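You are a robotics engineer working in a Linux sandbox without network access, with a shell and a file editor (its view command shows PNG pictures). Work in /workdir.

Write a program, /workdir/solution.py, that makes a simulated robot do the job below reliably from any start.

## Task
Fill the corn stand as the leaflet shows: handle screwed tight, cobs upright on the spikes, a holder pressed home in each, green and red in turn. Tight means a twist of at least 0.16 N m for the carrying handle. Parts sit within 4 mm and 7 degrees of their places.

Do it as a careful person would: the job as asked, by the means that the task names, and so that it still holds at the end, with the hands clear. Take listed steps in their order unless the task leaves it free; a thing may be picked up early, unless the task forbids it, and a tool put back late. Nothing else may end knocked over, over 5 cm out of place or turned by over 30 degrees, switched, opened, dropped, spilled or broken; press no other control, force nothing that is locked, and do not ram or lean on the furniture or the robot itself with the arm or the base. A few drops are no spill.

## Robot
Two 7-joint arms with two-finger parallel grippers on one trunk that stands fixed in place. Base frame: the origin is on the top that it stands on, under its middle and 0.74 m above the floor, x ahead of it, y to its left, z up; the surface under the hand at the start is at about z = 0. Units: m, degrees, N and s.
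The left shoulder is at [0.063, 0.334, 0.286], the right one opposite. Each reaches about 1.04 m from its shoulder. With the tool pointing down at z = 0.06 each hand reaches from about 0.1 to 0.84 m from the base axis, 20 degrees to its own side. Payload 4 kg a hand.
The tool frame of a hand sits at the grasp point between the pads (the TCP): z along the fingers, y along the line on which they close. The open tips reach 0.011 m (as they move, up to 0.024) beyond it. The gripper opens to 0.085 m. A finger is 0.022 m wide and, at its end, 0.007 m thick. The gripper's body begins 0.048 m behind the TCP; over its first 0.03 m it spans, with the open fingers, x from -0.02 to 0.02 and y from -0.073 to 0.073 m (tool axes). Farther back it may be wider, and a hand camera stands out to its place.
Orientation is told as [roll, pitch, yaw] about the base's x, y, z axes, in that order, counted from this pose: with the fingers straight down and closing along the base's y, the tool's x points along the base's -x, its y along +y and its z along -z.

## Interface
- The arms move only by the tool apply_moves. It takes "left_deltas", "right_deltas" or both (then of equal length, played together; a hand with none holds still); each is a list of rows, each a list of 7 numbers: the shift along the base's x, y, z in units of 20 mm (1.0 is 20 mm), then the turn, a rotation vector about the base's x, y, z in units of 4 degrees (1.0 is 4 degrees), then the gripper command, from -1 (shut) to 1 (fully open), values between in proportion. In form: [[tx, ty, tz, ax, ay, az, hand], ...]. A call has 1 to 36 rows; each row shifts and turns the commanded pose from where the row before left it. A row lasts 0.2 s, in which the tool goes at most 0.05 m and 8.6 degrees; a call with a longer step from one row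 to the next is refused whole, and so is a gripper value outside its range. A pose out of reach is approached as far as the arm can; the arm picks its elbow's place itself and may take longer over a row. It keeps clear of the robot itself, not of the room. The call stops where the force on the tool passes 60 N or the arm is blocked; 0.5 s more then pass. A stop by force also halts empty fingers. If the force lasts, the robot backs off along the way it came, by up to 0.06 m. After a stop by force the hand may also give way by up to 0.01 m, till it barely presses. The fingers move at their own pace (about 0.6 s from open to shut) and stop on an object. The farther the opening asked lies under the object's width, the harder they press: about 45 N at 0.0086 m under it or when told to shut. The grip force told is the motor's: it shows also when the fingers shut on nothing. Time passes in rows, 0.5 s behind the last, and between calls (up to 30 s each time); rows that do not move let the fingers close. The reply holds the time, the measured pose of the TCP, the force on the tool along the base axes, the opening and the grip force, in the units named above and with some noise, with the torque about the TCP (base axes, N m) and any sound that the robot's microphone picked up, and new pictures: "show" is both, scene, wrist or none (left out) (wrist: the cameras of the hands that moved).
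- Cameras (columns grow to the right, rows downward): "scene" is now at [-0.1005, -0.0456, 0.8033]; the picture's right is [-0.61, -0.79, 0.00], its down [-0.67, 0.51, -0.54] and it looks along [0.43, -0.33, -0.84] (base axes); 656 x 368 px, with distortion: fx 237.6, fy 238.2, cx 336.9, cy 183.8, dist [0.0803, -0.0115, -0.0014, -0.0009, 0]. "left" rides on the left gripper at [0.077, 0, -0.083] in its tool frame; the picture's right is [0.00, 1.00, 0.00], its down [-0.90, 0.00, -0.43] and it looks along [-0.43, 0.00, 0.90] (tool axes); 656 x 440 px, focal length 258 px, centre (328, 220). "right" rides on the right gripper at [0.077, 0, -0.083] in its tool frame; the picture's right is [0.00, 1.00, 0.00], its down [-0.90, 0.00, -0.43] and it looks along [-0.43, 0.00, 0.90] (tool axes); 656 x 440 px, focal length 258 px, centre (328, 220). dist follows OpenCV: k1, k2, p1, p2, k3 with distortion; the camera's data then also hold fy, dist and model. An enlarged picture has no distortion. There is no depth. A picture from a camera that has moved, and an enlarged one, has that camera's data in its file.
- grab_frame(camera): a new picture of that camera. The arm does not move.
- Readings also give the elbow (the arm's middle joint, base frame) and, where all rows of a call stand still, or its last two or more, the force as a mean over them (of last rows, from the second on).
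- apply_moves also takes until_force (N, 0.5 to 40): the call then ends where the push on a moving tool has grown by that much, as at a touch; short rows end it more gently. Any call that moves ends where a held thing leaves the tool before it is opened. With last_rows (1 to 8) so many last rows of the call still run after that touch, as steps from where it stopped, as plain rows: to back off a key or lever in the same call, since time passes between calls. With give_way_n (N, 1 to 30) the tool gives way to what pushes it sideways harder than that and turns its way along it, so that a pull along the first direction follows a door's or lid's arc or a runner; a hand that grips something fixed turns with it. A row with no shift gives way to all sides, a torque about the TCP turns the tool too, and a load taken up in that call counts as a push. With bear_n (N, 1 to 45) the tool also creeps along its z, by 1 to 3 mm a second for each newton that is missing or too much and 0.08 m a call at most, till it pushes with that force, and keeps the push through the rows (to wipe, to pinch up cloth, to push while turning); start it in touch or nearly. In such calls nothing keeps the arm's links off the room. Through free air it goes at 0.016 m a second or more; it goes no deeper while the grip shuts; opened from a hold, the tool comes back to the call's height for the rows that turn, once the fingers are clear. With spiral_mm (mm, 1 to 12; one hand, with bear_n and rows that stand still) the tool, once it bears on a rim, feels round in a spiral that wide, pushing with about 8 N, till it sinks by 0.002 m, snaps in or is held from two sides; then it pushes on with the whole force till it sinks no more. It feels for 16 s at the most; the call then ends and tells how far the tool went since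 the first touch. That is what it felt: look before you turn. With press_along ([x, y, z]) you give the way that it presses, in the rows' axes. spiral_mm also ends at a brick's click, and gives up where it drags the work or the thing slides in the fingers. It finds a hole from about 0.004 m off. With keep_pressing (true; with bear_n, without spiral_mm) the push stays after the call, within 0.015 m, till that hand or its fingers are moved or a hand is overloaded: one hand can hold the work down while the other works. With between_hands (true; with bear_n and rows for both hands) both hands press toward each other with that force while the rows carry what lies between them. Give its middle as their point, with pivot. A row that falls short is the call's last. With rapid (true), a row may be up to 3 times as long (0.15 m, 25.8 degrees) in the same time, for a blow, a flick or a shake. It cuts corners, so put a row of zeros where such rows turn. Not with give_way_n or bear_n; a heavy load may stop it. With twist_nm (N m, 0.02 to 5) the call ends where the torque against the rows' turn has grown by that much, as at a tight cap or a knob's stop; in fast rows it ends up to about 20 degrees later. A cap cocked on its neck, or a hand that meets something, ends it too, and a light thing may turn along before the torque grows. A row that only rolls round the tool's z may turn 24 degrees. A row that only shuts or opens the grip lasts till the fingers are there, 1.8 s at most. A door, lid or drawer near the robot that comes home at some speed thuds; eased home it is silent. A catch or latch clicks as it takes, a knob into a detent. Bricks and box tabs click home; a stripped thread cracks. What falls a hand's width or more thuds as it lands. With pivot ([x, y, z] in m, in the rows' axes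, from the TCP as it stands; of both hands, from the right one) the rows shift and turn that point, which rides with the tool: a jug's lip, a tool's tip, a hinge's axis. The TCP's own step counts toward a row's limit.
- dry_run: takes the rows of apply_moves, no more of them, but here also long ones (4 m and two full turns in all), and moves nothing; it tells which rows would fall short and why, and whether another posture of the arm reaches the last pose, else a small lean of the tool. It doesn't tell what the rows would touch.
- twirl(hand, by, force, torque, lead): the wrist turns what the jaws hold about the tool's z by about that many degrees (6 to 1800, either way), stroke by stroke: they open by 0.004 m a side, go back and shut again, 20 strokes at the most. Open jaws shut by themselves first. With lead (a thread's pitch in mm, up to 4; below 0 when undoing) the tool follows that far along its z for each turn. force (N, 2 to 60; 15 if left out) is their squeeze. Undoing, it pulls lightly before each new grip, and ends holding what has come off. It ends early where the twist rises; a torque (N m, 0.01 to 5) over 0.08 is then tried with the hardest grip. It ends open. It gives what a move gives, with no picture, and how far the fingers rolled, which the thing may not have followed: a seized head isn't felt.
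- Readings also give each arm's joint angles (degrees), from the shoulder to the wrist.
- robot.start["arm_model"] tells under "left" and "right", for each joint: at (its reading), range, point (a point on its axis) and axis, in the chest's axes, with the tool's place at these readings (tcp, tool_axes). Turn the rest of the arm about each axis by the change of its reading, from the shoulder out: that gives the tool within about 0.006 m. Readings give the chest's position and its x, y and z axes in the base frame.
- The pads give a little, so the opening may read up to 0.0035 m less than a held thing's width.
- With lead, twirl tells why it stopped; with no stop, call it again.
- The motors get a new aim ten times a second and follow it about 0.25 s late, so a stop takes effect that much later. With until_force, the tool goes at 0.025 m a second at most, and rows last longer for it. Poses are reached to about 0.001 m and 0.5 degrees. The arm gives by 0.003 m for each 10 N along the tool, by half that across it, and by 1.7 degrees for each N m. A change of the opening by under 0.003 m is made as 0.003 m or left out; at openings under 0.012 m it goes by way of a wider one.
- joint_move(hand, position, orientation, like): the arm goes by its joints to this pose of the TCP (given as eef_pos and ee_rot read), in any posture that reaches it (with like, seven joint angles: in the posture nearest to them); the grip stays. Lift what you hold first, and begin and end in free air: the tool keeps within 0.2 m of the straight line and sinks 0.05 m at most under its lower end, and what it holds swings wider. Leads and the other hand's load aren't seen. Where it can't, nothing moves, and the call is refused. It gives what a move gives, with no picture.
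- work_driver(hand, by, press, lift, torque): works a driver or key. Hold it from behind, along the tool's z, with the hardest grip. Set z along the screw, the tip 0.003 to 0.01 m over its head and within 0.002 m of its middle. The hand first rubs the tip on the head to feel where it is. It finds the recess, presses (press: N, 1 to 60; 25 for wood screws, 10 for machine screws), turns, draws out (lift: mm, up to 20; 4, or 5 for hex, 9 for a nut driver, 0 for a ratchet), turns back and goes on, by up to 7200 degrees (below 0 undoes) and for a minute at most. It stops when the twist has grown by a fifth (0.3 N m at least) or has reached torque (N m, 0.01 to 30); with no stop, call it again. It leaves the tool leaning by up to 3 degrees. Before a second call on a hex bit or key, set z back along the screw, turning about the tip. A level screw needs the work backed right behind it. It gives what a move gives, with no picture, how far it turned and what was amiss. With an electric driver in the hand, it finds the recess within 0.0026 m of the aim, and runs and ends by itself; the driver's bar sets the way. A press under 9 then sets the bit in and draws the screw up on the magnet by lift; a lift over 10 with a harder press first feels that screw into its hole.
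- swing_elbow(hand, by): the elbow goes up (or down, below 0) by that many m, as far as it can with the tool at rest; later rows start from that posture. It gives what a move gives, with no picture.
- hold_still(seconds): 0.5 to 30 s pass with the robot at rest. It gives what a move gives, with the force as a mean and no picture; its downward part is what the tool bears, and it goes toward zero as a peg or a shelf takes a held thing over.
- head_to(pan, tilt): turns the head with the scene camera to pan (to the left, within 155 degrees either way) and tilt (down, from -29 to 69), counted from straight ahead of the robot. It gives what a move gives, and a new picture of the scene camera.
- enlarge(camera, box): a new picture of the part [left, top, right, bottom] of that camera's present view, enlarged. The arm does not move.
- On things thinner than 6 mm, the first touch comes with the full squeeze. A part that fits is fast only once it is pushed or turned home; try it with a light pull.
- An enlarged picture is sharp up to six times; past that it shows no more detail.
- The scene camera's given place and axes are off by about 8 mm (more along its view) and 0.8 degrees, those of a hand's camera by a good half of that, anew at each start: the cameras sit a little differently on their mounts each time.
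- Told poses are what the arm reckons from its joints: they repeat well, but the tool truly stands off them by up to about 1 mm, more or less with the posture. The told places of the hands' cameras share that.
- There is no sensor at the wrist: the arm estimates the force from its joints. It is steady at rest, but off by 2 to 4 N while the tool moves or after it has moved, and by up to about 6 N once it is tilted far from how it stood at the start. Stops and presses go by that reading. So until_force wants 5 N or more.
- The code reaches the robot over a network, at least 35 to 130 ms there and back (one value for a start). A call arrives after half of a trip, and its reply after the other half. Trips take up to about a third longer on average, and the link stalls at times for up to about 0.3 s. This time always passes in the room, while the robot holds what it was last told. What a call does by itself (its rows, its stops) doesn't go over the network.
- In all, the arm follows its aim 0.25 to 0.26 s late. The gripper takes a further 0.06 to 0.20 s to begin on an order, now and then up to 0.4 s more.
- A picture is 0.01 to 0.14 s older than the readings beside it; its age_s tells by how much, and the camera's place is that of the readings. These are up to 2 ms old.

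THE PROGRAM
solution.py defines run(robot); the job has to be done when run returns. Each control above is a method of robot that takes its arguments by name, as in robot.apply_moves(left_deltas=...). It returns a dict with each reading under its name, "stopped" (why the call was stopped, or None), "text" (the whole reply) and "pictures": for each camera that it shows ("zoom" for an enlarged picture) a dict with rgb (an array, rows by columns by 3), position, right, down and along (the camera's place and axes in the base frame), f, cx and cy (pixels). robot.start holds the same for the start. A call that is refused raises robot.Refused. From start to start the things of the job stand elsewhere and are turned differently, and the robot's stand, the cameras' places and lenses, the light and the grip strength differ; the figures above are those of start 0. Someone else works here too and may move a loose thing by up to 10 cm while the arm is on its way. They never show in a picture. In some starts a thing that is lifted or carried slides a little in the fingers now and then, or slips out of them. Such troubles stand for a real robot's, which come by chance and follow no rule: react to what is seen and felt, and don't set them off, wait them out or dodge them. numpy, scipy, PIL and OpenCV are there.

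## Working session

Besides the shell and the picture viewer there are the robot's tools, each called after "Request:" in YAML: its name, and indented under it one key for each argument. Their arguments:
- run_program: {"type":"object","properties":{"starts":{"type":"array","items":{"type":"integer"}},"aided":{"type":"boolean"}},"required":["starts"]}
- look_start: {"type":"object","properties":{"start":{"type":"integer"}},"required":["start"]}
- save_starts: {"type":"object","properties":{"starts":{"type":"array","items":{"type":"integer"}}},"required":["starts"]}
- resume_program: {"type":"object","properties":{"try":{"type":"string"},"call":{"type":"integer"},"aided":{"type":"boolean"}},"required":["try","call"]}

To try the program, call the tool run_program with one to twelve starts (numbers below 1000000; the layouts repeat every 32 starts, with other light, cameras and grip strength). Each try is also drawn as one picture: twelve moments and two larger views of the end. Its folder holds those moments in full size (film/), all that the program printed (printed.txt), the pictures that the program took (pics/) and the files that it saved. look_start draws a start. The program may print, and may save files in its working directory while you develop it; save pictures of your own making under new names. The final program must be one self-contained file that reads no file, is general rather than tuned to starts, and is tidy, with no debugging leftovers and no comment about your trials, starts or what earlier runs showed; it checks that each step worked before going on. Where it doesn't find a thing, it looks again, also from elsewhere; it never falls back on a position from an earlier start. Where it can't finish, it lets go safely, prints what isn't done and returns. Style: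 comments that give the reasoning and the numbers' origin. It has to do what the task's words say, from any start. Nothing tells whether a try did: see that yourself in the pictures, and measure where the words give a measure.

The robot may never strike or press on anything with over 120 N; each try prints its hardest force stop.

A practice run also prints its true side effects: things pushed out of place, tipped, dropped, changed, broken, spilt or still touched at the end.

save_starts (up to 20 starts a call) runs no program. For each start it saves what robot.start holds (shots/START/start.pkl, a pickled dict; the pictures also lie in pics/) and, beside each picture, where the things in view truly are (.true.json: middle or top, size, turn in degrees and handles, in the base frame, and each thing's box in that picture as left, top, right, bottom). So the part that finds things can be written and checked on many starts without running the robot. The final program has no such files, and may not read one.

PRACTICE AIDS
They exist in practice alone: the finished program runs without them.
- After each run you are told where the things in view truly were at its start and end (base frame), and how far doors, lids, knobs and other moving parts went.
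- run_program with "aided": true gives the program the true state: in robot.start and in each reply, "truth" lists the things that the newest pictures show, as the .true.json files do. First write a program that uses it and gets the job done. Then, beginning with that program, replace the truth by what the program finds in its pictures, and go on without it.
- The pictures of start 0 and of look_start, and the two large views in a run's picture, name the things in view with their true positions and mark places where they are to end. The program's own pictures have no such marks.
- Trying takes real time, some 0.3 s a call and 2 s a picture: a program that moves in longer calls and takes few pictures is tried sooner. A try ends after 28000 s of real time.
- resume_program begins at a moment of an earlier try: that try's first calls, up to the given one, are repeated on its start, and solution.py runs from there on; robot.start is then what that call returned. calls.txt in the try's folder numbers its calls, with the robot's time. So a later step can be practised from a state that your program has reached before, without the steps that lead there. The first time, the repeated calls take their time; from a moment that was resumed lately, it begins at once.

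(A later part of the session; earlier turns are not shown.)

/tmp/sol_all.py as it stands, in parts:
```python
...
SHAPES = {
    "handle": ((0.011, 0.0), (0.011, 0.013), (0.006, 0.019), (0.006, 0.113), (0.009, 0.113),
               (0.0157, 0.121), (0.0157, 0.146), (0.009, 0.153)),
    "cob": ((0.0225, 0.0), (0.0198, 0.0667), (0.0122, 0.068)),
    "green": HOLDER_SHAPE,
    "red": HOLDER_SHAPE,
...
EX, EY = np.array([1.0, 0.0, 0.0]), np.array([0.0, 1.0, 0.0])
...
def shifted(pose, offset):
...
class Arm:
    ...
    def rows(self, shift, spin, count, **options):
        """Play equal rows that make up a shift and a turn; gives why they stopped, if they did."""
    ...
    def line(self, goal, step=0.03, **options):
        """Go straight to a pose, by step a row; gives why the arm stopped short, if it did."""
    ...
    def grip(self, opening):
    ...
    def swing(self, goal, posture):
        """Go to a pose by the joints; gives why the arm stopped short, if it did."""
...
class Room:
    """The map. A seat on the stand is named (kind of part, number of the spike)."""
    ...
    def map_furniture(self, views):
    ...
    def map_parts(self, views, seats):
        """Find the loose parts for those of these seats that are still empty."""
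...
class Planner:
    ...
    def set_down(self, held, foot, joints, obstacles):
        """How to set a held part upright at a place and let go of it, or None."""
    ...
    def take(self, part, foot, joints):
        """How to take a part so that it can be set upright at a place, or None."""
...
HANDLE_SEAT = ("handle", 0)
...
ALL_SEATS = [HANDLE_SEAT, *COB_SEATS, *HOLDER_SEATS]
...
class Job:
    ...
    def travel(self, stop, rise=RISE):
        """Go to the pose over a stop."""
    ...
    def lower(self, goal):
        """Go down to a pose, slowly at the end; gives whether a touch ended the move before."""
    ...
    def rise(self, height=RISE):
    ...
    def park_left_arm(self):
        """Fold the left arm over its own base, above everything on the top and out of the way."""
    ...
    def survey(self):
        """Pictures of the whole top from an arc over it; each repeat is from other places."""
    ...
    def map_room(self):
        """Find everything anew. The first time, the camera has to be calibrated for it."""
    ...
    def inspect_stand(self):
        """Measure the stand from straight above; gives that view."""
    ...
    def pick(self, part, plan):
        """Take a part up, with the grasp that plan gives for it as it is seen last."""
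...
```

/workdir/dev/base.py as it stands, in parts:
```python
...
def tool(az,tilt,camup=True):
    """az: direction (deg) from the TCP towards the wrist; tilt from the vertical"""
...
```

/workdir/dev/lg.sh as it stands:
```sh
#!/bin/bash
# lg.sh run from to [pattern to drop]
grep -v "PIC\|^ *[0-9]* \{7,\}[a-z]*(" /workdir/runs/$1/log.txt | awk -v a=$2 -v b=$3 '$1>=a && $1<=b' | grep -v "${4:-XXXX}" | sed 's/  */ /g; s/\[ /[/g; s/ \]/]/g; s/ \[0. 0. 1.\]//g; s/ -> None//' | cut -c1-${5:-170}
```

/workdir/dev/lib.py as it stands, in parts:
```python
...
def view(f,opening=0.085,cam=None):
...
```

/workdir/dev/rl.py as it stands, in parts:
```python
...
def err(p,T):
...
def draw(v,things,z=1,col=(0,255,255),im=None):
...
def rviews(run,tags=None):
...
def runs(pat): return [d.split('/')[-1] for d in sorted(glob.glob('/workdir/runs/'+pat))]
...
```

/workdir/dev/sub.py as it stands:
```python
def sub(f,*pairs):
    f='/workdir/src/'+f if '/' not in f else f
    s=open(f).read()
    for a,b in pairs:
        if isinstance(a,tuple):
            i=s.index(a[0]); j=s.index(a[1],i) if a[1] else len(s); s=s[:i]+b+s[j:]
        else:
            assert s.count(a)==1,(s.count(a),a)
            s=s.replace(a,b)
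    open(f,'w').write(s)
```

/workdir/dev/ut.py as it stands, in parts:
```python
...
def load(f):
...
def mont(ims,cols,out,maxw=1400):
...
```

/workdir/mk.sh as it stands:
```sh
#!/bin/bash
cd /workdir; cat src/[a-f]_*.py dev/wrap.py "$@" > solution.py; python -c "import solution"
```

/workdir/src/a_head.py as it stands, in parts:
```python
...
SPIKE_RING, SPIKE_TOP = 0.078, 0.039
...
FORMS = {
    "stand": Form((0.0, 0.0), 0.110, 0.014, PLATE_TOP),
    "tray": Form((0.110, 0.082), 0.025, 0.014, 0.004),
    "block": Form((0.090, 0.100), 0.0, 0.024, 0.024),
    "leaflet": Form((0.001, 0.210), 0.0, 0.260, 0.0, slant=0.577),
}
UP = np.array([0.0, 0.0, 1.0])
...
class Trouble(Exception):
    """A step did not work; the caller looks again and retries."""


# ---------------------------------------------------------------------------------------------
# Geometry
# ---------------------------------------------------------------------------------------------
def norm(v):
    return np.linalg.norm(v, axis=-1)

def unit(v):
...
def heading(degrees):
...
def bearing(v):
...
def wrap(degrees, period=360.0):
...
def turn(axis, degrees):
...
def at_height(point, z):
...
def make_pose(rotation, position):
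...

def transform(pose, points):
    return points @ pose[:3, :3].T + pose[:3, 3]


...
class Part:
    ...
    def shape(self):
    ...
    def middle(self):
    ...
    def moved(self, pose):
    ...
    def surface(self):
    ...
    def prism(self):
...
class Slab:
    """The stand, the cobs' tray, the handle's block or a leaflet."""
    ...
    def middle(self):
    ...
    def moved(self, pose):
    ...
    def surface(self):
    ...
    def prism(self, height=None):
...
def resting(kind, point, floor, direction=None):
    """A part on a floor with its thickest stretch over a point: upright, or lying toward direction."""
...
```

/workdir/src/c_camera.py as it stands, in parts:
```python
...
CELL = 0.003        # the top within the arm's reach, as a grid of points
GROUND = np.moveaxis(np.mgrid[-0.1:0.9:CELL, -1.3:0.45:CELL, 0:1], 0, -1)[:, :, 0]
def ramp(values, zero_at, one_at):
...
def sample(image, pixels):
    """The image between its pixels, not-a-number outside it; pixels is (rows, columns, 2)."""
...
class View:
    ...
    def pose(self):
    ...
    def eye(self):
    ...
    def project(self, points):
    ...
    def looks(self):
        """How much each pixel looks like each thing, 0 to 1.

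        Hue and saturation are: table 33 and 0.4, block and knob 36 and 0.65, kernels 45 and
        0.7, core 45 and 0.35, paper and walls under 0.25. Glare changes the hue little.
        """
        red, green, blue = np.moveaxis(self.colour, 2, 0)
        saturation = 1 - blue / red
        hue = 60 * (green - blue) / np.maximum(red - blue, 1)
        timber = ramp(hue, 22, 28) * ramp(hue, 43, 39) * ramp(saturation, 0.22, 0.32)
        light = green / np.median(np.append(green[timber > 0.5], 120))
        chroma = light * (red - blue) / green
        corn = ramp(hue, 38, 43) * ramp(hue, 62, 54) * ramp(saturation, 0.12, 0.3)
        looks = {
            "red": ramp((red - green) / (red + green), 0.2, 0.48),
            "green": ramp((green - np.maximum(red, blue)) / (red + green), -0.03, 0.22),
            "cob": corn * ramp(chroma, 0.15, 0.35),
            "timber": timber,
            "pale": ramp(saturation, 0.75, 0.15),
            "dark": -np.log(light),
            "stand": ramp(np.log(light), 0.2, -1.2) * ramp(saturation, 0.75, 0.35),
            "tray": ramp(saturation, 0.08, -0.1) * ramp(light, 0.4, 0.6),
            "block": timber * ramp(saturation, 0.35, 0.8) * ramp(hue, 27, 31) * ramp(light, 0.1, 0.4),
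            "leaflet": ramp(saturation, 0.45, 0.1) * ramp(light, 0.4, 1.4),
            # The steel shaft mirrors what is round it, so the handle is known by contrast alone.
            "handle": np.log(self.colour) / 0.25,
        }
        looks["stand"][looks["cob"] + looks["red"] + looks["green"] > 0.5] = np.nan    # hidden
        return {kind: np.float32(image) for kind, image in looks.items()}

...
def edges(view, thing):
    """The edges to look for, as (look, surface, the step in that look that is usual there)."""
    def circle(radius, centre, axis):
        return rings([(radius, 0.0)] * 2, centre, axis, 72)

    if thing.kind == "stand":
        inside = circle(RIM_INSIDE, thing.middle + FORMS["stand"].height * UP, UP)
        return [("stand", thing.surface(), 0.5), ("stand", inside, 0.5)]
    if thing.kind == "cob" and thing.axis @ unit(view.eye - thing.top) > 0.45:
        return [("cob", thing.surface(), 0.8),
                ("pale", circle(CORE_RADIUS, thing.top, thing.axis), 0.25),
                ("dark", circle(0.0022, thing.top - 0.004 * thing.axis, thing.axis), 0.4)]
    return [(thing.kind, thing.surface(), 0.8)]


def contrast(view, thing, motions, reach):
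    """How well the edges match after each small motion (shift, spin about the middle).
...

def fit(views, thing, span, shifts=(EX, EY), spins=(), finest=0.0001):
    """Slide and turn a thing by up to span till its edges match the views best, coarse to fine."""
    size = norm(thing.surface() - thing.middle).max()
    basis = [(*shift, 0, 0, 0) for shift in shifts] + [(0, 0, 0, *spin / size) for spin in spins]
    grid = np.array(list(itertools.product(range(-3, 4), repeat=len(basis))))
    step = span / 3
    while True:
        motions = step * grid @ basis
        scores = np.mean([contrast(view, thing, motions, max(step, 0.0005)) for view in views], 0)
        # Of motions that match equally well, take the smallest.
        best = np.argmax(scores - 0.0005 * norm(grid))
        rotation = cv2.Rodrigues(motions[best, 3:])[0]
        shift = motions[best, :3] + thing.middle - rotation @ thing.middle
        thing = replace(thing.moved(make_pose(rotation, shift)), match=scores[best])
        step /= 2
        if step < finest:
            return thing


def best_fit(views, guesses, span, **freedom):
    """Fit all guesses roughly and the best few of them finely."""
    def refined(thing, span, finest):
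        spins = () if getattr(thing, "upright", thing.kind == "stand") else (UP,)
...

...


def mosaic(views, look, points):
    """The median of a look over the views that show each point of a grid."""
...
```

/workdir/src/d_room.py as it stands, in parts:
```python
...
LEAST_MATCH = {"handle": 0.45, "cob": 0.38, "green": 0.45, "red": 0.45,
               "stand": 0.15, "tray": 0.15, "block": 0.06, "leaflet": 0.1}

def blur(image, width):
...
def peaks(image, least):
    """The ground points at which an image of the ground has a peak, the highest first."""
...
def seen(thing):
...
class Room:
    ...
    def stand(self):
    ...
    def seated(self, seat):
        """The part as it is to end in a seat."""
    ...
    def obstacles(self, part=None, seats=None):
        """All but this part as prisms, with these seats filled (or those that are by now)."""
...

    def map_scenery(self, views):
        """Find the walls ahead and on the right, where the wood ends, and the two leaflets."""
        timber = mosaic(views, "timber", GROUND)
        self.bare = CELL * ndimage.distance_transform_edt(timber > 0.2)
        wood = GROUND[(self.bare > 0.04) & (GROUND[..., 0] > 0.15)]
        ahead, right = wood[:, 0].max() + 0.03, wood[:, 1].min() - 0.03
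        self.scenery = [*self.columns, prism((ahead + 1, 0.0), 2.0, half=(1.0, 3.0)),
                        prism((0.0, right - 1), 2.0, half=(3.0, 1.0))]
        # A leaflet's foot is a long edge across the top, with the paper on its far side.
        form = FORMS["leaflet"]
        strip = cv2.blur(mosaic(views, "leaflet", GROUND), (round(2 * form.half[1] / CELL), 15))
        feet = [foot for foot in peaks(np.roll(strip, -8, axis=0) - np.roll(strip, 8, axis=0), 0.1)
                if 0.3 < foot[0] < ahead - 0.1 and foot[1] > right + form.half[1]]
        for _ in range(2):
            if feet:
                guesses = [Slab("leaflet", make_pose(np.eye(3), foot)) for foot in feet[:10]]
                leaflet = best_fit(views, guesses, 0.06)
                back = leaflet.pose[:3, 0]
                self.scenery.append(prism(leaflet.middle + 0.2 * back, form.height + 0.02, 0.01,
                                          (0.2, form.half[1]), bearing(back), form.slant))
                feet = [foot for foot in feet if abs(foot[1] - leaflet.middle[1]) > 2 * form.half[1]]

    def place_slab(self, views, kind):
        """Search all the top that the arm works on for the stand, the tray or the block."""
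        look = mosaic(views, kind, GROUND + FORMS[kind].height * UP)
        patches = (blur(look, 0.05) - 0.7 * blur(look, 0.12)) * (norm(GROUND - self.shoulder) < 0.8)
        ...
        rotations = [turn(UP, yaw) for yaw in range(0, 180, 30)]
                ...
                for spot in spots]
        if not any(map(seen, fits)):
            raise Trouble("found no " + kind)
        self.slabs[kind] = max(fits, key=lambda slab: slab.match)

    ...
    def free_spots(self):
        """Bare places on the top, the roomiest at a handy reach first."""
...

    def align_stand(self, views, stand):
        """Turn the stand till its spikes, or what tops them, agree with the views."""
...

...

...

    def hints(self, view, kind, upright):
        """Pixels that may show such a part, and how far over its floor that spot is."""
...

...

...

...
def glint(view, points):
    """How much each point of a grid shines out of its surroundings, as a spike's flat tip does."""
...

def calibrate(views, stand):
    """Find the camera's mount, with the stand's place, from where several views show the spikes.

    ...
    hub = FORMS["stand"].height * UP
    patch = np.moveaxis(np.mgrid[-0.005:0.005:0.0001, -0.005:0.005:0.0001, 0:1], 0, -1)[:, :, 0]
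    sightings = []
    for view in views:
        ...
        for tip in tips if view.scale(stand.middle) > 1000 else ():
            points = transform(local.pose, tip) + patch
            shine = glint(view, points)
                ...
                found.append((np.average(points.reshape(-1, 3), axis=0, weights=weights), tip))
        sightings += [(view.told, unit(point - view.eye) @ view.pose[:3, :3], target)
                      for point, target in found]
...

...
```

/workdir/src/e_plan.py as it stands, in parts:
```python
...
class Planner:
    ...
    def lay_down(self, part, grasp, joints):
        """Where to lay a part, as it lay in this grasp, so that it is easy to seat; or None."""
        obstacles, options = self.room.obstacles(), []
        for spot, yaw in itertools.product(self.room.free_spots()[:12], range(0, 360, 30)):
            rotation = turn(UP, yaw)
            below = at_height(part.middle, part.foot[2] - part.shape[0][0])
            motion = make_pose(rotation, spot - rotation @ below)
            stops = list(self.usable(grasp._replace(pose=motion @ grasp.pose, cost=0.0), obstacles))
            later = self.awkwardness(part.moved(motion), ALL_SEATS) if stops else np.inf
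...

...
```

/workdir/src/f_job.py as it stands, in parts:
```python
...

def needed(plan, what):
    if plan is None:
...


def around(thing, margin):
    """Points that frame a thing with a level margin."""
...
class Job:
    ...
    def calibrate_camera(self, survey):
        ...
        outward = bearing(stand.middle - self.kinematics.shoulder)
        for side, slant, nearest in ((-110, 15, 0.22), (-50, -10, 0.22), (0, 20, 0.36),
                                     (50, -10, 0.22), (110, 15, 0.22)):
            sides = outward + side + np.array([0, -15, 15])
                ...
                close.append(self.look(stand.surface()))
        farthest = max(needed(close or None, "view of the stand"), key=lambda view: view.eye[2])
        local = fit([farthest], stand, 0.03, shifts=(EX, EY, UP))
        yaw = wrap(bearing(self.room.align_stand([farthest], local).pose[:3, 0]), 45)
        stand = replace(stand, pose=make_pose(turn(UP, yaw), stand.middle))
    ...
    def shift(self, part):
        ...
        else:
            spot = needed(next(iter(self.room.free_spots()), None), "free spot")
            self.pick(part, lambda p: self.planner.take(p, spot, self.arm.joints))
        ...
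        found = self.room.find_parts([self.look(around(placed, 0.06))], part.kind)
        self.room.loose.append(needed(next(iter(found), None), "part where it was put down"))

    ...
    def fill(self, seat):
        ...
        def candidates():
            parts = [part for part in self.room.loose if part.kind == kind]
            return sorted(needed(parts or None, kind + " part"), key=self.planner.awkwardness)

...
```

View /tmp/a.png

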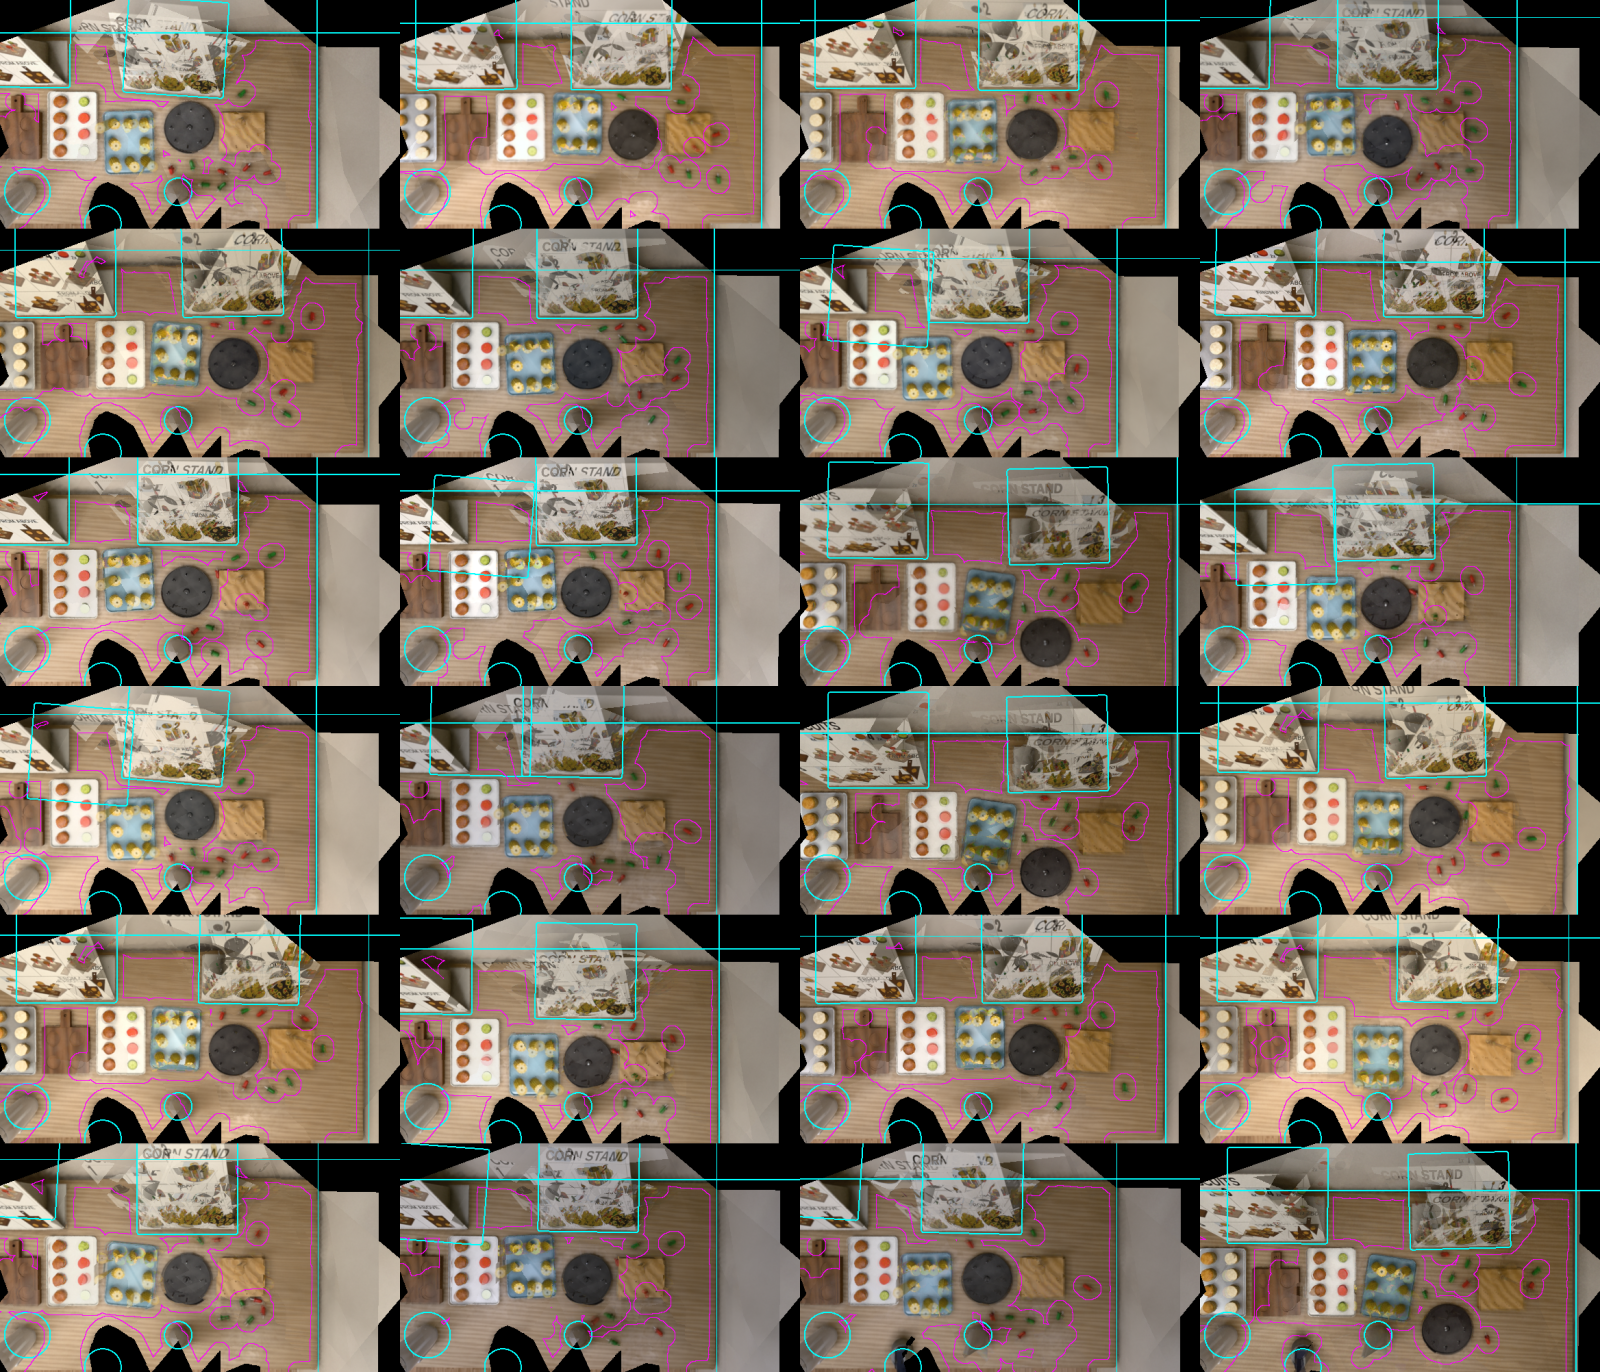

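```bash
cd /workdir/dev; python - <<'E'
from sub import sub
sub('d_room.py',(('    def map_scenery','    def place_slab'),'''    def map_scenery(self, views):
        """Find the walls ahead and on the right, where the wood ends, and the leaflets."""
        self.bare = CELL * ndimage.distance_transform_edt(mosaic(views, "timber", GROUND) > 0.2)
        x, y, _ = GROUND[(self.bare > 0.04) & (GROUND[..., 0] > 0.15)].T
        ahead, right = x[y < 0].max(initial=0) + 0.03, y.min(initial=0) - 0.03
        # The leaflet's foot is a long edge across the top, with the paper on its far side.
        form = FORMS["leaflet"]
        width = 2 * form.half[1]
        strip = cv2.blur(mosaic(views, "leaflet", GROUND), (round(width / CELL), 15))
        guesses = [Slab("leaflet", make_pose(np.eye(3), foot))
                   for foot in peaks(np.roll(strip, -8, axis=0) - np.roll(strip, 8, axis=0), 0.1)
                   if 0.3 < foot[0] < ahead - 0.1 and right + width / 2 < foot[1] < -width / 2]
        leaflet = best_fit(views, needed(guesses[:10], "leaflet"), 0.06)
        back = leaflet.middle + 0.2 * leaflet.pose[:3, 0]
        # Another job's leaflet stands in line with it, where the wood to its left ends.
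        left = y[np.abs(x - leaflet.middle[0] - 0.08) < CELL].max(initial=right) + 0.03
        self.scenery = [
            *self.columns,
            prism((ahead + 1, 0.0), 2.0, half=(1.0, 3.0)),
            prism((0.0, right - 1), 2.0, half=(3.0, 1.0)),
            prism(back, form.height + 0.02, 0.005, (0.2, width / 2), bearing(leaflet.pose[:3, 0]),
                  form.slant),
            prism((back[0], left + 1), form.height + 0.02, 0.0, (0.2, 1.0), 0.0, form.slant)]

'''),('''        if not any(map(seen, fits)):
            raise Trouble("found no " + kind)
        self.slabs[kind] = max(fits, key=lambda slab: slab.match)''','''        self.slabs[kind] = max(needed(list(filter(seen, fits)), kind), key=lambda slab: slab.match)'''),
(''', "leaflet": 0.1}''','}'))
sub('f_job.py',(('def needed(','def around'),''),('needed(close or None, ','needed(close, '),('needed(parts or None, ','needed(parts, '),
('needed(next(iter(self.room.free_spots()), None), "free spot")','needed(self.room.free_spots(), "free spot")[0]'),
('needed(next(iter(found), None), "part where it was put down")','needed(found, "part where it was put down")[0]'),
('''((-110, 15, 0.22), (-50, -10, 0.22), (0, 20, 0.36),
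                                     (50, -10, 0.22), (110, 15, 0.22))''','''((-110, 15, 0.26), (-50, -10, 0.26), (0, 20, 0.38),
                                     (50, -10, 0.26), (110, 15, 0.26))'''))
sub('a_head.py',('''    """A step did not work; the caller looks again and retries."""
''','''    """A step did not work; the caller looks again and retries."""


def needed(result, what):
    if not result:
        raise Trouble("found no " + what)
    return result
'''))
E
sed -i "s/\])$/],flush=True)/" t_scen.py; sed -i "s/R=Room(np.array(\[.06,-.33,.286\],flush=True)/R=Room(np.array([.06,-.33,.286])/; s/im\[::-1,::-1\],flush=True)/im[::-1,::-1])/" t_scen.py; python t_scen.py '012*' '013*' '015*' | sed 's/start//; s/walls//' | paste - -
./lg.sh 015_start39 0 9999 | grep -B3 'shows_seated.*False' | grep 'fit shows\|inspect_stand ->' | paste - - | cut -c1-150 | head -5;  ./lg.sh 015_start32 0 9999 | grep -B3 'shows_seated.*False' | grep 'fit shows\|inspect_stand ->' | paste - - | cut -c1-150 | head -4
python - <<'E'
from rl import *
ims=[]
for r in('015_start39','015_start32','015_start37'):
    v=list(rviews(r,['inspect_stand']))[-2]; R=v.room; st=fit([v],R.stand,.009)
    ims+=[draw(v,[st]+[R.seated(s) for s in R.filled]),np.dstack([np.uint8(np.nan_to_num(v.looks['stand'],nan=x)*255) for x in(0,0,1)])]
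mont(ims[::2]+ims[1::2],3,'/tmp/a.png',1500)
E
```

```text
012_0  0.76 -0.94 [([0.49, -0.31], -4), ([0.49, 1.15], 0)]	012_13  0.79 -1.17 [([0.53, -0.57], 1), ([0.53, 0.94], 0)]
012_1  0.76 -1.13 [([0.52, -0.52], 0), ([0.52, 0.94], 0)]	012_17  0.72 -0.93 [([0.52, -0.37], 0), ([0.52, 1.13], 0)]
012_11  0.78 -1.15 [([0.51, -0.55], 0), ([0.51, 0.95], 0)]	012_19  0.77 -0.94 [([0.5, -0.33], 0), ([0.5, 1.15], 0)]
012_12  0.82 -0.94 [([0.52, -0.37], 0), ([0.52, 1.15], 0)]	012_30  0.83 -0.94 [([0.53, -0.37], 0), ([0.53, 1.15], 0)]
012_3  0.75 -1.15 [([0.52, -0.57], 0), ([0.52, 0.94], 0)]	012_4  0.75 -0.93 [([0.52, -0.37], 0), ([0.52, 1.14], 0)]
013_32  0.76 -0.93 [([0.49, -0.3], -5), ([0.49, 1.14], 0)]	012_5  0.70 -1.20 [([0.44, -0.69], 1), ([0.44, 0.89], 0)]
012_8  0.70 -0.94 [([0.46, -0.36], 1), ([0.46, 1.15], 0)]	013_34  0.74 -0.94 [([0.51, -0.3], -1), ([0.51, 1.14], 0)]
013_39  0.75 -1.17 [([0.52, -0.64], -1), ([0.52, 0.94], 0)]	013_37  0.69 -1.20 [([0.45, -0.68], 1), ([0.45, 0.89], 0)]
013_40  0.69 -0.95 [([0.45, -0.36], -1), ([0.45, 1.13], 0)]	013_38  0.82 -1.20 [([0.51, -0.58], 1), ([0.51, 0.93], 0)]
013_41  0.75 -1.15 [([0.52, -0.57], 0), ([0.52, 0.94], 0)]	013_46  0.75 -1.17 [([0.53, -0.63], -1), ([0.53, 0.93], 0)]
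013_47  0.83 -0.94 [([0.51, -0.37], 0), ([0.51, 1.16], 0)]	015_37  0.69 -1.20 [([0.45, -0.69], 2), ([0.45, 0.89], 0)]
013_62  0.74 -0.94 [([0.52, -0.37], -1), ([0.52, 1.14], 0)]	015_39  0.74 -1.14 [([0.52, -0.64], -1), ([0.52, 0.94], 0)]
015_32  0.76 -0.93 [([0.49, -0.3], -5), ([0.49, 1.14], 0)]	015_40  0.71 -0.93 [([0.45, -0.36], 0), ([0.45, 1.14], 0)]
015_34  0.74 -0.94 [([0.52, -0.3], -1), ([0.52, 1.14], 0)]	015_62  0.75 -0.94 [([0.52, -0.37], -1), ([0.52, 1.14], 0)]
 602 inspect_stand -> view stand([313.1 -570.7] 1.5 m0.40)	 602 fit shows_seated cob([255.5 -625.9 8.] m0.76) d [-3.9 1.4 0.]
 834 inspect_stand -> view stand([312.9 -568.6] -1.5 m0.32)	 834 fit shows_seated cob([365.9 -515.4 8.] m0.81) d [-3.5 -0.5 0.]
 917 inspect_stand -> view stand([313.1 -568.5] -1.7 m0.30)	 917 fit shows_seated cob([365.5 -515. 8.] m0.82) d [-4.4 0.1 0.]
 1036 inspect_stand -> view stand([310.7 -573.5] 2.0 m0.36)	 1036 fit shows_seated cob([312. -648.8 8.] m0.86) d [-1.5 2.8 0.]
 1106 inspect_stand -> view stand([311.6 -573.5] 2.3 m0.35)	 1106 fit shows_seated cob([310.3 -648.3 8.] m0.86) d [-4.4 3.1 0.]
 834 inspect_stand -> view stand([340.3 -384.1] -2.4 m0.23)	 834 fit shows_seated cob([390.1 -440.2 8.] m0.83) d [-3. 1.2 0.]
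 899 inspect_stand -> view stand([340.3 -384.] -2.6 m0.25)	 899 fit shows_seated cob([389.8 -440.6 8.] m0.82) d [-3.1 1. 0.]
 1254 inspect_stand -> view stand([340.3 -384.1] -2.6 m0.22)	 1254 fit shows_seated cob([390.3 -440.2 8.] m0.82) d [-2.6 1.5 0.]
 1336 inspect_stand -> view stand([342.9 -383.1] -7.6 m0.22)	 1336 fit shows_seated cob([390.9 -440.7 8.] m0.85) d [0.6 4.4 0.]
```

View /tmp/a.png

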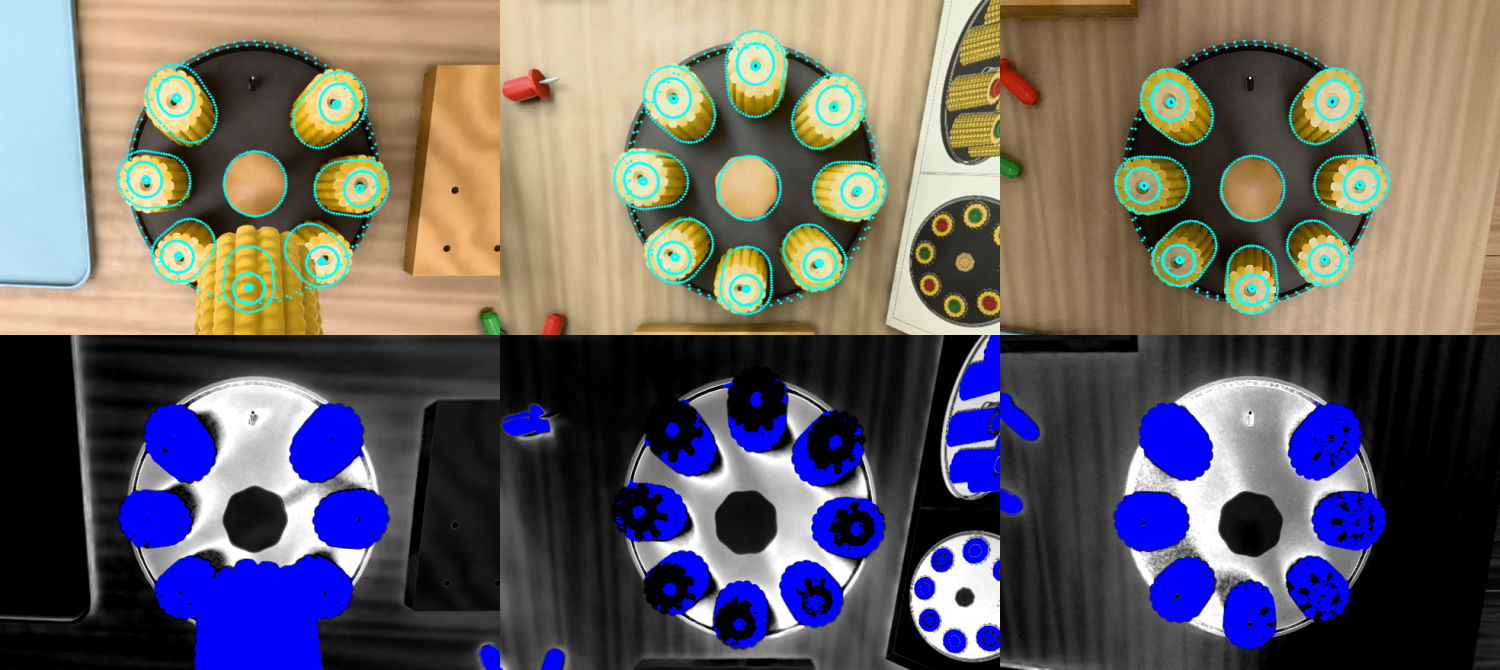

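```bash
cd /workdir/dev; python - <<'E'
from sub import sub
sub('c_camera.py',('''        timber = ramp(hue, 22''','''        hue = np.where(self.raw[..., 0] > 245, np.minimum(hue, 50), hue)    # red burns out first
        timber = ramp(hue, 22'''),
('''        return [("stand", thing.surface(), 0.5), ("stand", inside, 0.5)]''','''        return [("dark", thing.surface(), 0.8), ("dark", inside, 0.8)]'''),
('''        looks["stand"][looks["cob"] + looks["red"] + looks["green"] > 0.5] = np.nan    # hidden
''',''))
sub('d_room.py',(('    def align_stand','    def hints'),'''    def topmost(self):
        """For each spike, the kind of thing that tops it."""
        return {**dict.fromkeys(range(8), "spike"),
                **{spike: kind for kind, spike in self.filled if kind != "handle"}}

    def align_stand(self, view, stand):
        """Turn the stand till its spikes, or what tops them, agree with a view."""
        angles = np.arange(0.0, 360.0, 0.25)
        ring = transform(stand.pose, SPIKE_RING * heading(angles))[None]

        def trace(kind):
            if kind == "spike":
                band = ring + unit(ring - stand.middle) * np.arange(-4, 5)[:, None, None] * 0.0005
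                return np.tanh(3 * glint(view, band + SPIKE_TOP * UP).max(axis=0))
            part = resting(kind, stand.middle, self.seated((kind, 0)).foot[2])
            return contrast(view, part, np.pad(ring[0] - stand.middle, ((0, 0), (0, 3))), 0.002)

        kinds = self.topmost()
        traces = {kind: trace(kind) for kind in set(kinds.values())}
        score = sum(np.roll(traces[kinds[spike]], -spike * len(angles) // 8) for spike in kinds)
        # Of turns that look alike, the smallest keeps the spikes' numbers.
        best = np.argmax(score - np.abs(wrap(angles)) / 200)
        return replace(stand, pose=stand.pose @ make_pose(turn(UP, angles[best]), np.zeros(3)))

    def landmarks(self, view):
        """Where the spikes, or what tops them, are mapped and where they show: (count, 2, 3)."""
        pairs = []
        for spike, kind in self.topmost().items():
            if kind == "spike":
                tip = at_height(self.seated(("cob", spike)).foot, SPIKE_TOP)
                pairs += [(tip, point) for point in spike_tip(view, tip)]
            else:
                part = self.seated((kind, spike))
                found = fit([view], part, 0.006)
                pairs += [(part.foot, found.foot)] * int(seen(found))
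        return np.reshape(pairs, (-1, 2, 3))

    def measure_stand(self, view):
        """Map the stand by a view from above: roughly by its rim, then by its landmarks.

        Gives whether most of these then agree.
        """
        before = self.stand
        self.slabs["stand"] = self.align_stand(view, fit([view], before, 0.012))
        mapped, shown = np.moveaxis(self.landmarks(view), 1, 0)

        def motion(x):
            return turn_about(self.stand.middle, turn(UP, x[2]), [x[0], x[1], 0.0])

        if len(mapped) >= 5:
            x = least_squares(lambda x: (transform(motion(x), mapped) - shown).ravel() / 0.0005,
                              np.zeros(3), loss="soft_l1", x_scale="jac").x
            if np.sum(norm(transform(motion(x), mapped) - shown) < 0.002) >= 5:
                self.slabs["stand"] = self.stand.moved(motion(x))
                return True
        self.slabs["stand"] = before
        return False

'''),
('''def calibrate(views, stand):''','''def spike_tip(view, near):
    """A list of the spike's tip that shows within 5 mm of a point, empty if none does."""
    points = near + np.moveaxis(np.mgrid[-50:51, -50:51, 0:1], 0, -1)[:, :, 0] * 0.0001
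    shine = glint(view, points)
    if shine.max() < 0.1:
        return []
    weights = np.maximum(shine - 0.7 * shine.max(), 0)
    return [np.average(points.reshape(-1, 3), axis=0, weights=weights.ravel())]


def calibrate(views, stand):'''),
(('    patch = np.moveaxis','    sightings = []'),''),
(('            points = transform(local.pose, tip) + patch','        sightings += '),'''            found += [(point, tip) for point in spike_tip(view, transform(local.pose, tip))]
'''))
sub('a_head.py',('''def transform(''','''def turn_about(point, rotation, shift):
    """The motion that turns things about a point and shifts them."""
    return make_pose(rotation, point + shift - rotation @ point)


def transform('''))
sub('c_camera.py',('''        rotation = cv2.Rodrigues(motions[best, 3:])[0]
        shift = motions[best, :3] + thing.middle - rotation @ thing.middle
        thing = replace(thing.moved(make_pose(rotation, shift)), match=scores[best])''','''        motion = turn_about(thing.middle, cv2.Rodrigues(motions[best, 3:])[0], motions[best, :3])
        thing = replace(thing.moved(motion), match=scores[best])'''))
sub('e_plan.py',('''            rotation = turn(UP, yaw)
            below = at_height(part.middle, part.foot[2] - part.shape[0][0])
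            motion = make_pose(rotation, spot - rotation @ below)
''','''            motion = turn_about(below, turn(UP, yaw), spot - below)
'''),('''        obstacles, options = self.room.obstacles(), []
''','''        obstacles, options = self.room.obstacles(), []
        below = at_height(part.middle, part.foot[2] - part.shape[0][0])
'''))
sub('f_job.py',('align_stand([farthest], local)','align_stand(farthest, local)'))
E
cat > t_st.py <<'E'
from rl import *
from multiprocessing import Pool
def one(r):
    E=[];H=[];RM=[]
    for v in list(rviews(r,['inspect_stand']))[:40:2]:
        R=v.room; f=fit([v],R.stand,.012); RM.append((norm(err(f,v.truth)[:2])*1000,f.match)); ok=R.measure_stand(v); t=[t for t in v.truth if t['name']=='corn stand'][0]
        E.append((ok,norm(err(R.stand,v.truth)[:2])*1000,abs(wrap(bearing(R.stand.pose[:3,0])-t['yaw'],45))))
    for v in list(rviews(r,['locate_seat']))[:40:3]:
        t=[t for t in v.truth if t['name']=='corn stand'][0]; v.room.slabs['stand'].pose=make_pose(turn(UP,wrap(t['yaw'],45)),at_height(t['centre'],0))
        L=v.room.landmarks(v); H.append('%d/%d'%((norm(L[:,0]-L[:,1])<.0025).sum(),len(L)))
    E=np.array(E); print(r,len(E),'ok',E[:,0].sum(),'max err',E[:,1:].max(0),'rim',np.max(RM,0),np.min(RM,0)[1].round(2),' '.join(H),flush=True)
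cv2.setNumThreads(1); Pool(2).map(one,runs(sys.argv[1]))
Z=list(rviews('015_start37',['calibrate_camera'])); c=at_height([t for t in Z[0].truth if t['name']=='corn stand'][0]['centre'],0)
g=np.moveaxis(np.mgrid[.04:0:-.0002,-.02:.02:.0002],0,-1); ims=[]
for v in Z+list(rviews('015_start37',['locate_seat']))[:1]:
    u=unit(np.cross(UP,v.eye-c)); im=np.uint8(np.nan_to_num(sample(np.float32(v.rgb),v.project(c+g[...,:1]*UP+g[...,1:]*u)))**.6*9); im[::50,:30]=(255,0,0); ims.append(im)
mont(ims,6,'/tmp/a.png',1200)
E
python t_st.py '015*'
```

```text
015_start34 5 ok 5.0 max err [0.7638 0.3159] rim [0.8678 0.724 ] 0.41 7/8 4/6 4/4 1/1
015_start32 17 ok 17.0 max err [1.6942 0.4686] rim [1.72   0.6486] 0.35 7/7 5/6 5/6 5/6 4/4 4/4 4/4 5/5 4/4 4/4 5/6 5/5
015_start37 14 ok 14.0 max err [1.129  0.3605] rim [0.9833 0.7952] 0.52 8/8 6/6 5/5 5/6 5/5 4/5 4/5 4/5 4/5 1/1
015_start40 2 ok 2.0 max err [0.4663 0.5846] rim [0.5343 0.7094] 0.68 8/8
015_start62 1 ok 1.0 max err [0.9235 0.0953] rim [0.9171 0.74  ] 0.74 8/8
015_start39 20 ok 20.0 max err [1.3227 0.1627] rim [1.0824 0.7513] 0.52 8/8 7/8 7/8 7/8 4/4 4/4 4/4 4/4 4/4 4/4 4/4 5/5 3/4 3/4
```

View /tmp/a.png

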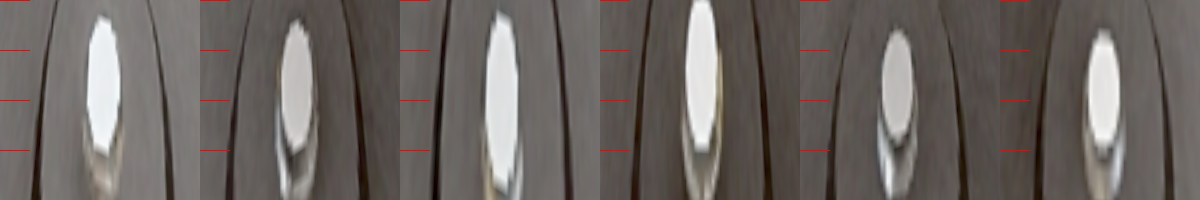

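```bash
cd /workdir/dev; python - <<'E'
from sub import sub
sub('c_camera.py',(('def fit(','def best_fit'),'''def fit(views, thing, span, shifts=(EX, EY), spins=(), finest=0.0001, pivot=None):
    """Slide and turn a thing by up to span till its edges match the views best, coarse to fine."""
    lever = thing.middle - (thing.middle if pivot is None else pivot)
    size = norm(thing.surface() - thing.middle + lever).max()
    basis = [(*shift, 0, 0, 0) for shift in shifts]
    basis += [(*np.cross(spin, lever) / size, *spin / size) for spin in spins]
    grid = np.array(list(itertools.product(range(-3, 4), repeat=len(basis))))
    step = span / 3
    while True:
        motions = step * grid @ basis
        scores = np.mean([contrast(view, thing, motions, max(step, 0.0005)) for view in views], 0)
        # Of motions that match equally well, take the smallest.
        best = np.argmax(scores - 0.0005 * norm(grid))
        motion = turn_about(thing.middle, cv2.Rodrigues(motions[best, 3:])[0], motions[best, :3])
        thing = replace(thing.moved(motion), match=scores[best])
        step /= 2
        if step < finest:
            return thing


'''))
E
cat > t_hh.py <<'E'
from rl import *
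rng=np.random.default_rng(0)
for r in runs(sys.argv[1]):
  for v in itertools.islice(rviews(r,['measure_held']),1):
    p=v.part; x,y,z=v.tool[:3,:3].T; o=[]
    for k in range(5):
        kn=p.foot+.1335*p.axis; g=p.moved(turn_about(kn,turn(y,rng.uniform(-3,3)),rng.uniform(0,.008)*UP)) if k else p
        f=fit([v],g,.009,shifts=(UP,),spins=(y,),pivot=kn); o.append('%5.1f %4.1f m%.2f'%((f.foot-p.foot)@x*1000,(f.foot-p.foot)@z*1000,f.match))
    print(r[4:],(err(p,v.truth)@v.tool[:3,:3]*1000).round(1),' | '.join(o))
E
python t_hh.py '015*'
cat > t_rooms.py <<'E'
from rl import *
from multiprocessing import Pool
import os
def one(r):
    V=survey(int(r.split('start')[1]),r[:3]) if r[:3]<'014' else list(itertools.islice(rviews(r,['survey']),6))
    R=Room(np.array([.06,-.33,.286])); R.map_furniture(V); R.map_parts(V,ALL_SEATS)
    print(r,[sum(p.kind==k for p in R.loose) for k in SHAPES],end='; ',flush=True)
    return int(r.split('start')[1])%32,R
cv2.setNumThreads(1); D=pickle.load(open('rooms.pkl','rb')) if os.path.exists('rooms.pkl') else {}
D.update(Pool(2).map(one,[r for a in sys.argv[1:] for r in runs(a)])); pickle.dump(D,open('rooms.pkl','wb'))
E
python t_rooms.py '012_start[134]' '012_start1[12379]' '013_start38' '013_start4[167]' '015*'
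```

```text
start32 [0.7 0.4 0.3]  -1.3 -0.8 m0.80 |  -0.5 -0.7 m0.80 |  -1.0 -0.7 m0.80 |  -3.1 -1.3 m0.78 |  -3.4 -1.2 m0.79
start34 [ 0.8 -0.3  0.1]  -5.8  5.6 m0.73 |  -3.7 -1.5 m0.77 |  -3.8 -1.3 m0.78 |  -0.8 -1.0 m0.79 |  -5.9  5.9 m0.73
start37 [ 0.4 -0.4 -0.4]  -1.9  0.2 m0.73 |  -1.5  0.6 m0.73 |  -2.2  0.3 m0.71 |  -0.6 -0.6 m0.73 |  -0.6 -0.7 m0.72
start39 [ 0.4 -0.6 -0. ]  -0.2  0.0 m0.81 |  -0.3 -0.1 m0.81 |   0.0 -0.3 m0.80 |  -0.2 -0.1 m0.81 |  -0.4 -0.1 m0.81
start40 [0.3 0.4 0.1]  -3.0 -1.0 m0.80 |  -0.6 -0.5 m0.80 |  -3.0 -1.0 m0.79 |  -0.4 -1.3 m0.80 |  -3.1 -1.3 m0.80
start62 [-0.6 -0.4 -0.5]  -0.4  0.8 m0.79 |  -2.4  0.4 m0.81 |  -0.7  0.7 m0.80 |  -0.4  0.8 m0.79 |  -2.5  0.6 m0.81
012_start11 [1, 8, 4, 4]; 012_start12 [1, 8, 4, 4]; 012_start1 [1, 8, 4, 3]; 012_start13 [1, 8, 4, 4]; 012_start3 [1, 8, 4, 4]; 012_start17 [1, 8, 4, 4]; 012_start4 [1, 8, 4, 4]; 012_start19 [1, 8, 4, 4]; 013_start41 [1, 8, 4, 4]; 013_start38 [1, 8, 4, 4]; 015_start32 [1, 8, 4, 4]; 013_start46 [1, 7, 3, 3]; 015_start34 [1, 8, 4, 4]; 013_start47 [1, 8, 4, 2]; 015_start39 [1, 8, 4, 4]; 015_start37 [1, 8, 4, 4]; 015_start40 [1, 8, 4, 4]; 015_start62 [1, 8, 4, 4]; 
```

```bash
cd /workdir/dev; cat > x_stud.py <<'E'
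def _run(robot):
    J=Job(robot); J.park_left_arm(); J.map_room(); P=J.planner; R=J.room; A=J.arm; J.inspect_stand()
    foot=R.seated(HANDLE_SEAT).foot
    J.pick(R.loose[0],lambda p:P.take(p,foot,A.joints))
    st=P.set_down(J.held,foot,A.joints,R.obstacles()); J.travel(st); F0=A.force
    def rel(): return ((A.pose[:3,3]-st.pose[:3,3])@st.pose[:3,:3]*1000).round(1),(A.force-F0).round(0)
    for ax,off,sp in((1,0,0),(1,2,0),(1,3,0),(1,4,0),(1,5.5,0),(1,0,1),(1,5.5,1),(0,3,0),(0,5,1)):
        g=shifted(st.pose,off/1000*st.pose[:3,ax]); A.line(shifted(g,.025*UP),.005); J.lower(g); a=rel()
        A.rows(np.zeros(3),np.zeros(3),8,bear_n=10,**({'spiral_mm':6} if sp else {})); print(ax,off,sp,*a,*rel(),(A.reading['stopped'] or '')[-90:]); A.aim=A.pose
        A.line(shifted(A.aim,.03*UP),.005); A.swing(shifted(st.pose,.04*UP),A.joints)
    J.lower(st.pose)
    for k in range(4):
        s=A.rows(np.zeros(3),-UP*50.,7,bear_n=6); A.aim=A.pose; a=rel()
        s2=A.line(shifted(A.aim,.006*UP),.0005,until_force=8); print('turn',*a,'pull',bool(s2),*rel())
        J.lower(shifted(A.aim,-.01*UP))
    A.grip(.05); J.held=None; J.rise()
E
cd ..; ./mk.sh dev/x_stud.py
```

```text
(no output)
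```

Request:
run_program:
  starts: [39]
  aided: true

```text
start 39: the program ran to its end; ended at 64 s after 27 calls; force stops 0; side effects: none; picture: runs/017_start39/film.png
truly, at the start (base frame, m): corn stand middle [0.31, -0.57, 0.02], turned -90.0 degrees; corn cob middle [0.274, -0.243, 0.038], turned -92.0 degrees; corn cob middle [0.271, -0.311, 0.038], turned -52.0 degrees; corn cob middle [0.268, -0.379, 0.038], turned -12.0 degrees; corn cob middle [0.356, -0.247, 0.038], turned 28.0 degrees; corn cob middle [0.35, -0.383, 0.038], turned 68.0 degrees; corn cob middle [0.438, -0.25, 0.038], turned 108.0 degrees; corn cob middle [0.435, -0.318, 0.038], turned 148.0 degrees; corn cob middle [0.432, -0.386, 0.038], turned -172.0 degrees; carrying handle middle [0.37, -0.81, 0.101], turned 90.0 degrees; green corn holder middle [0.139, -0.727, 0.01], turned -176.0 degrees; green corn holder middle [0.476, -0.609, 0.01], turned -121.0 degrees; green corn holder middle [0.167, -0.809, 0.01], turned 38.0 degrees; green corn holder middle [0.308, -0.954, 0.01], turned -55.0 degrees; red corn holder middle [0.465, -0.519, 0.01], turned -145.0 degrees; red corn holder middle [0.472, -0.691, 0.01], turned 73.0 degrees
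truly, at the end (base frame, m): corn stand middle [0.31, -0.57, 0.02], turned -90.0 degrees; corn cob middle [0.274, -0.243, 0.038], turned -92.0 degrees; corn cob middle [0.271, -0.311, 0.038], turned -52.0 degrees; corn cob middle [0.268, -0.379, 0.038], turned -12.0 degrees; corn cob middle [0.356, -0.247, 0.038], turned 28.0 degrees; corn cob middle [0.35, -0.383, 0.038], turned 68.0 degrees; corn cob middle [0.438, -0.25, 0.038], turned 108.0 degrees; corn cob middle [0.435, -0.318, 0.038], turned 148.0 degrees; corn cob middle [0.432, -0.386, 0.038], turned -172.0 degrees; carrying handle middle [0.37, -0.81, 0.101], turned 90.0 degrees; green corn holder middle [0.139, -0.727, 0.01], turned -176.0 degrees; green corn holder middle [0.476, -0.609, 0.01], turned -121.0 degrees; green corn holder middle [0.167, -0.809, 0.01], turned 38.0 degrees; green corn holder middle [0.308, -0.954, 0.01], turned -55.0 degrees; red corn holder middle [0.465, -0.519, 0.01], turned -145.0 degrees; red corn holder middle [0.472, -0.691, 0.01], turned 73.0 degrees
Traceback (most recent call last):
  File "solution.py", line 824, in align_stand
    traces = {kind: trace(kind) for kind in set(kinds.values())}
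                    ~~~~~^^^^^^
  File "solution.py", line 819, in trace
    return np.tanh(3 * glint(view, band + SPIKE_TOP * UP).max(axis=0))
                       ~~~~~^^^^^^^^^^^^^^^^^^^^^^^^^^^^^
  File "solution.py", line 921, in glint
    size = 0.0008 * view.scale(points.mean(axis=(0, 1)))
                    ^^^^^^^^^^
AttributeError: 'list' object has no attribute 'scale'
t 64 cpu 15 pics 12
```

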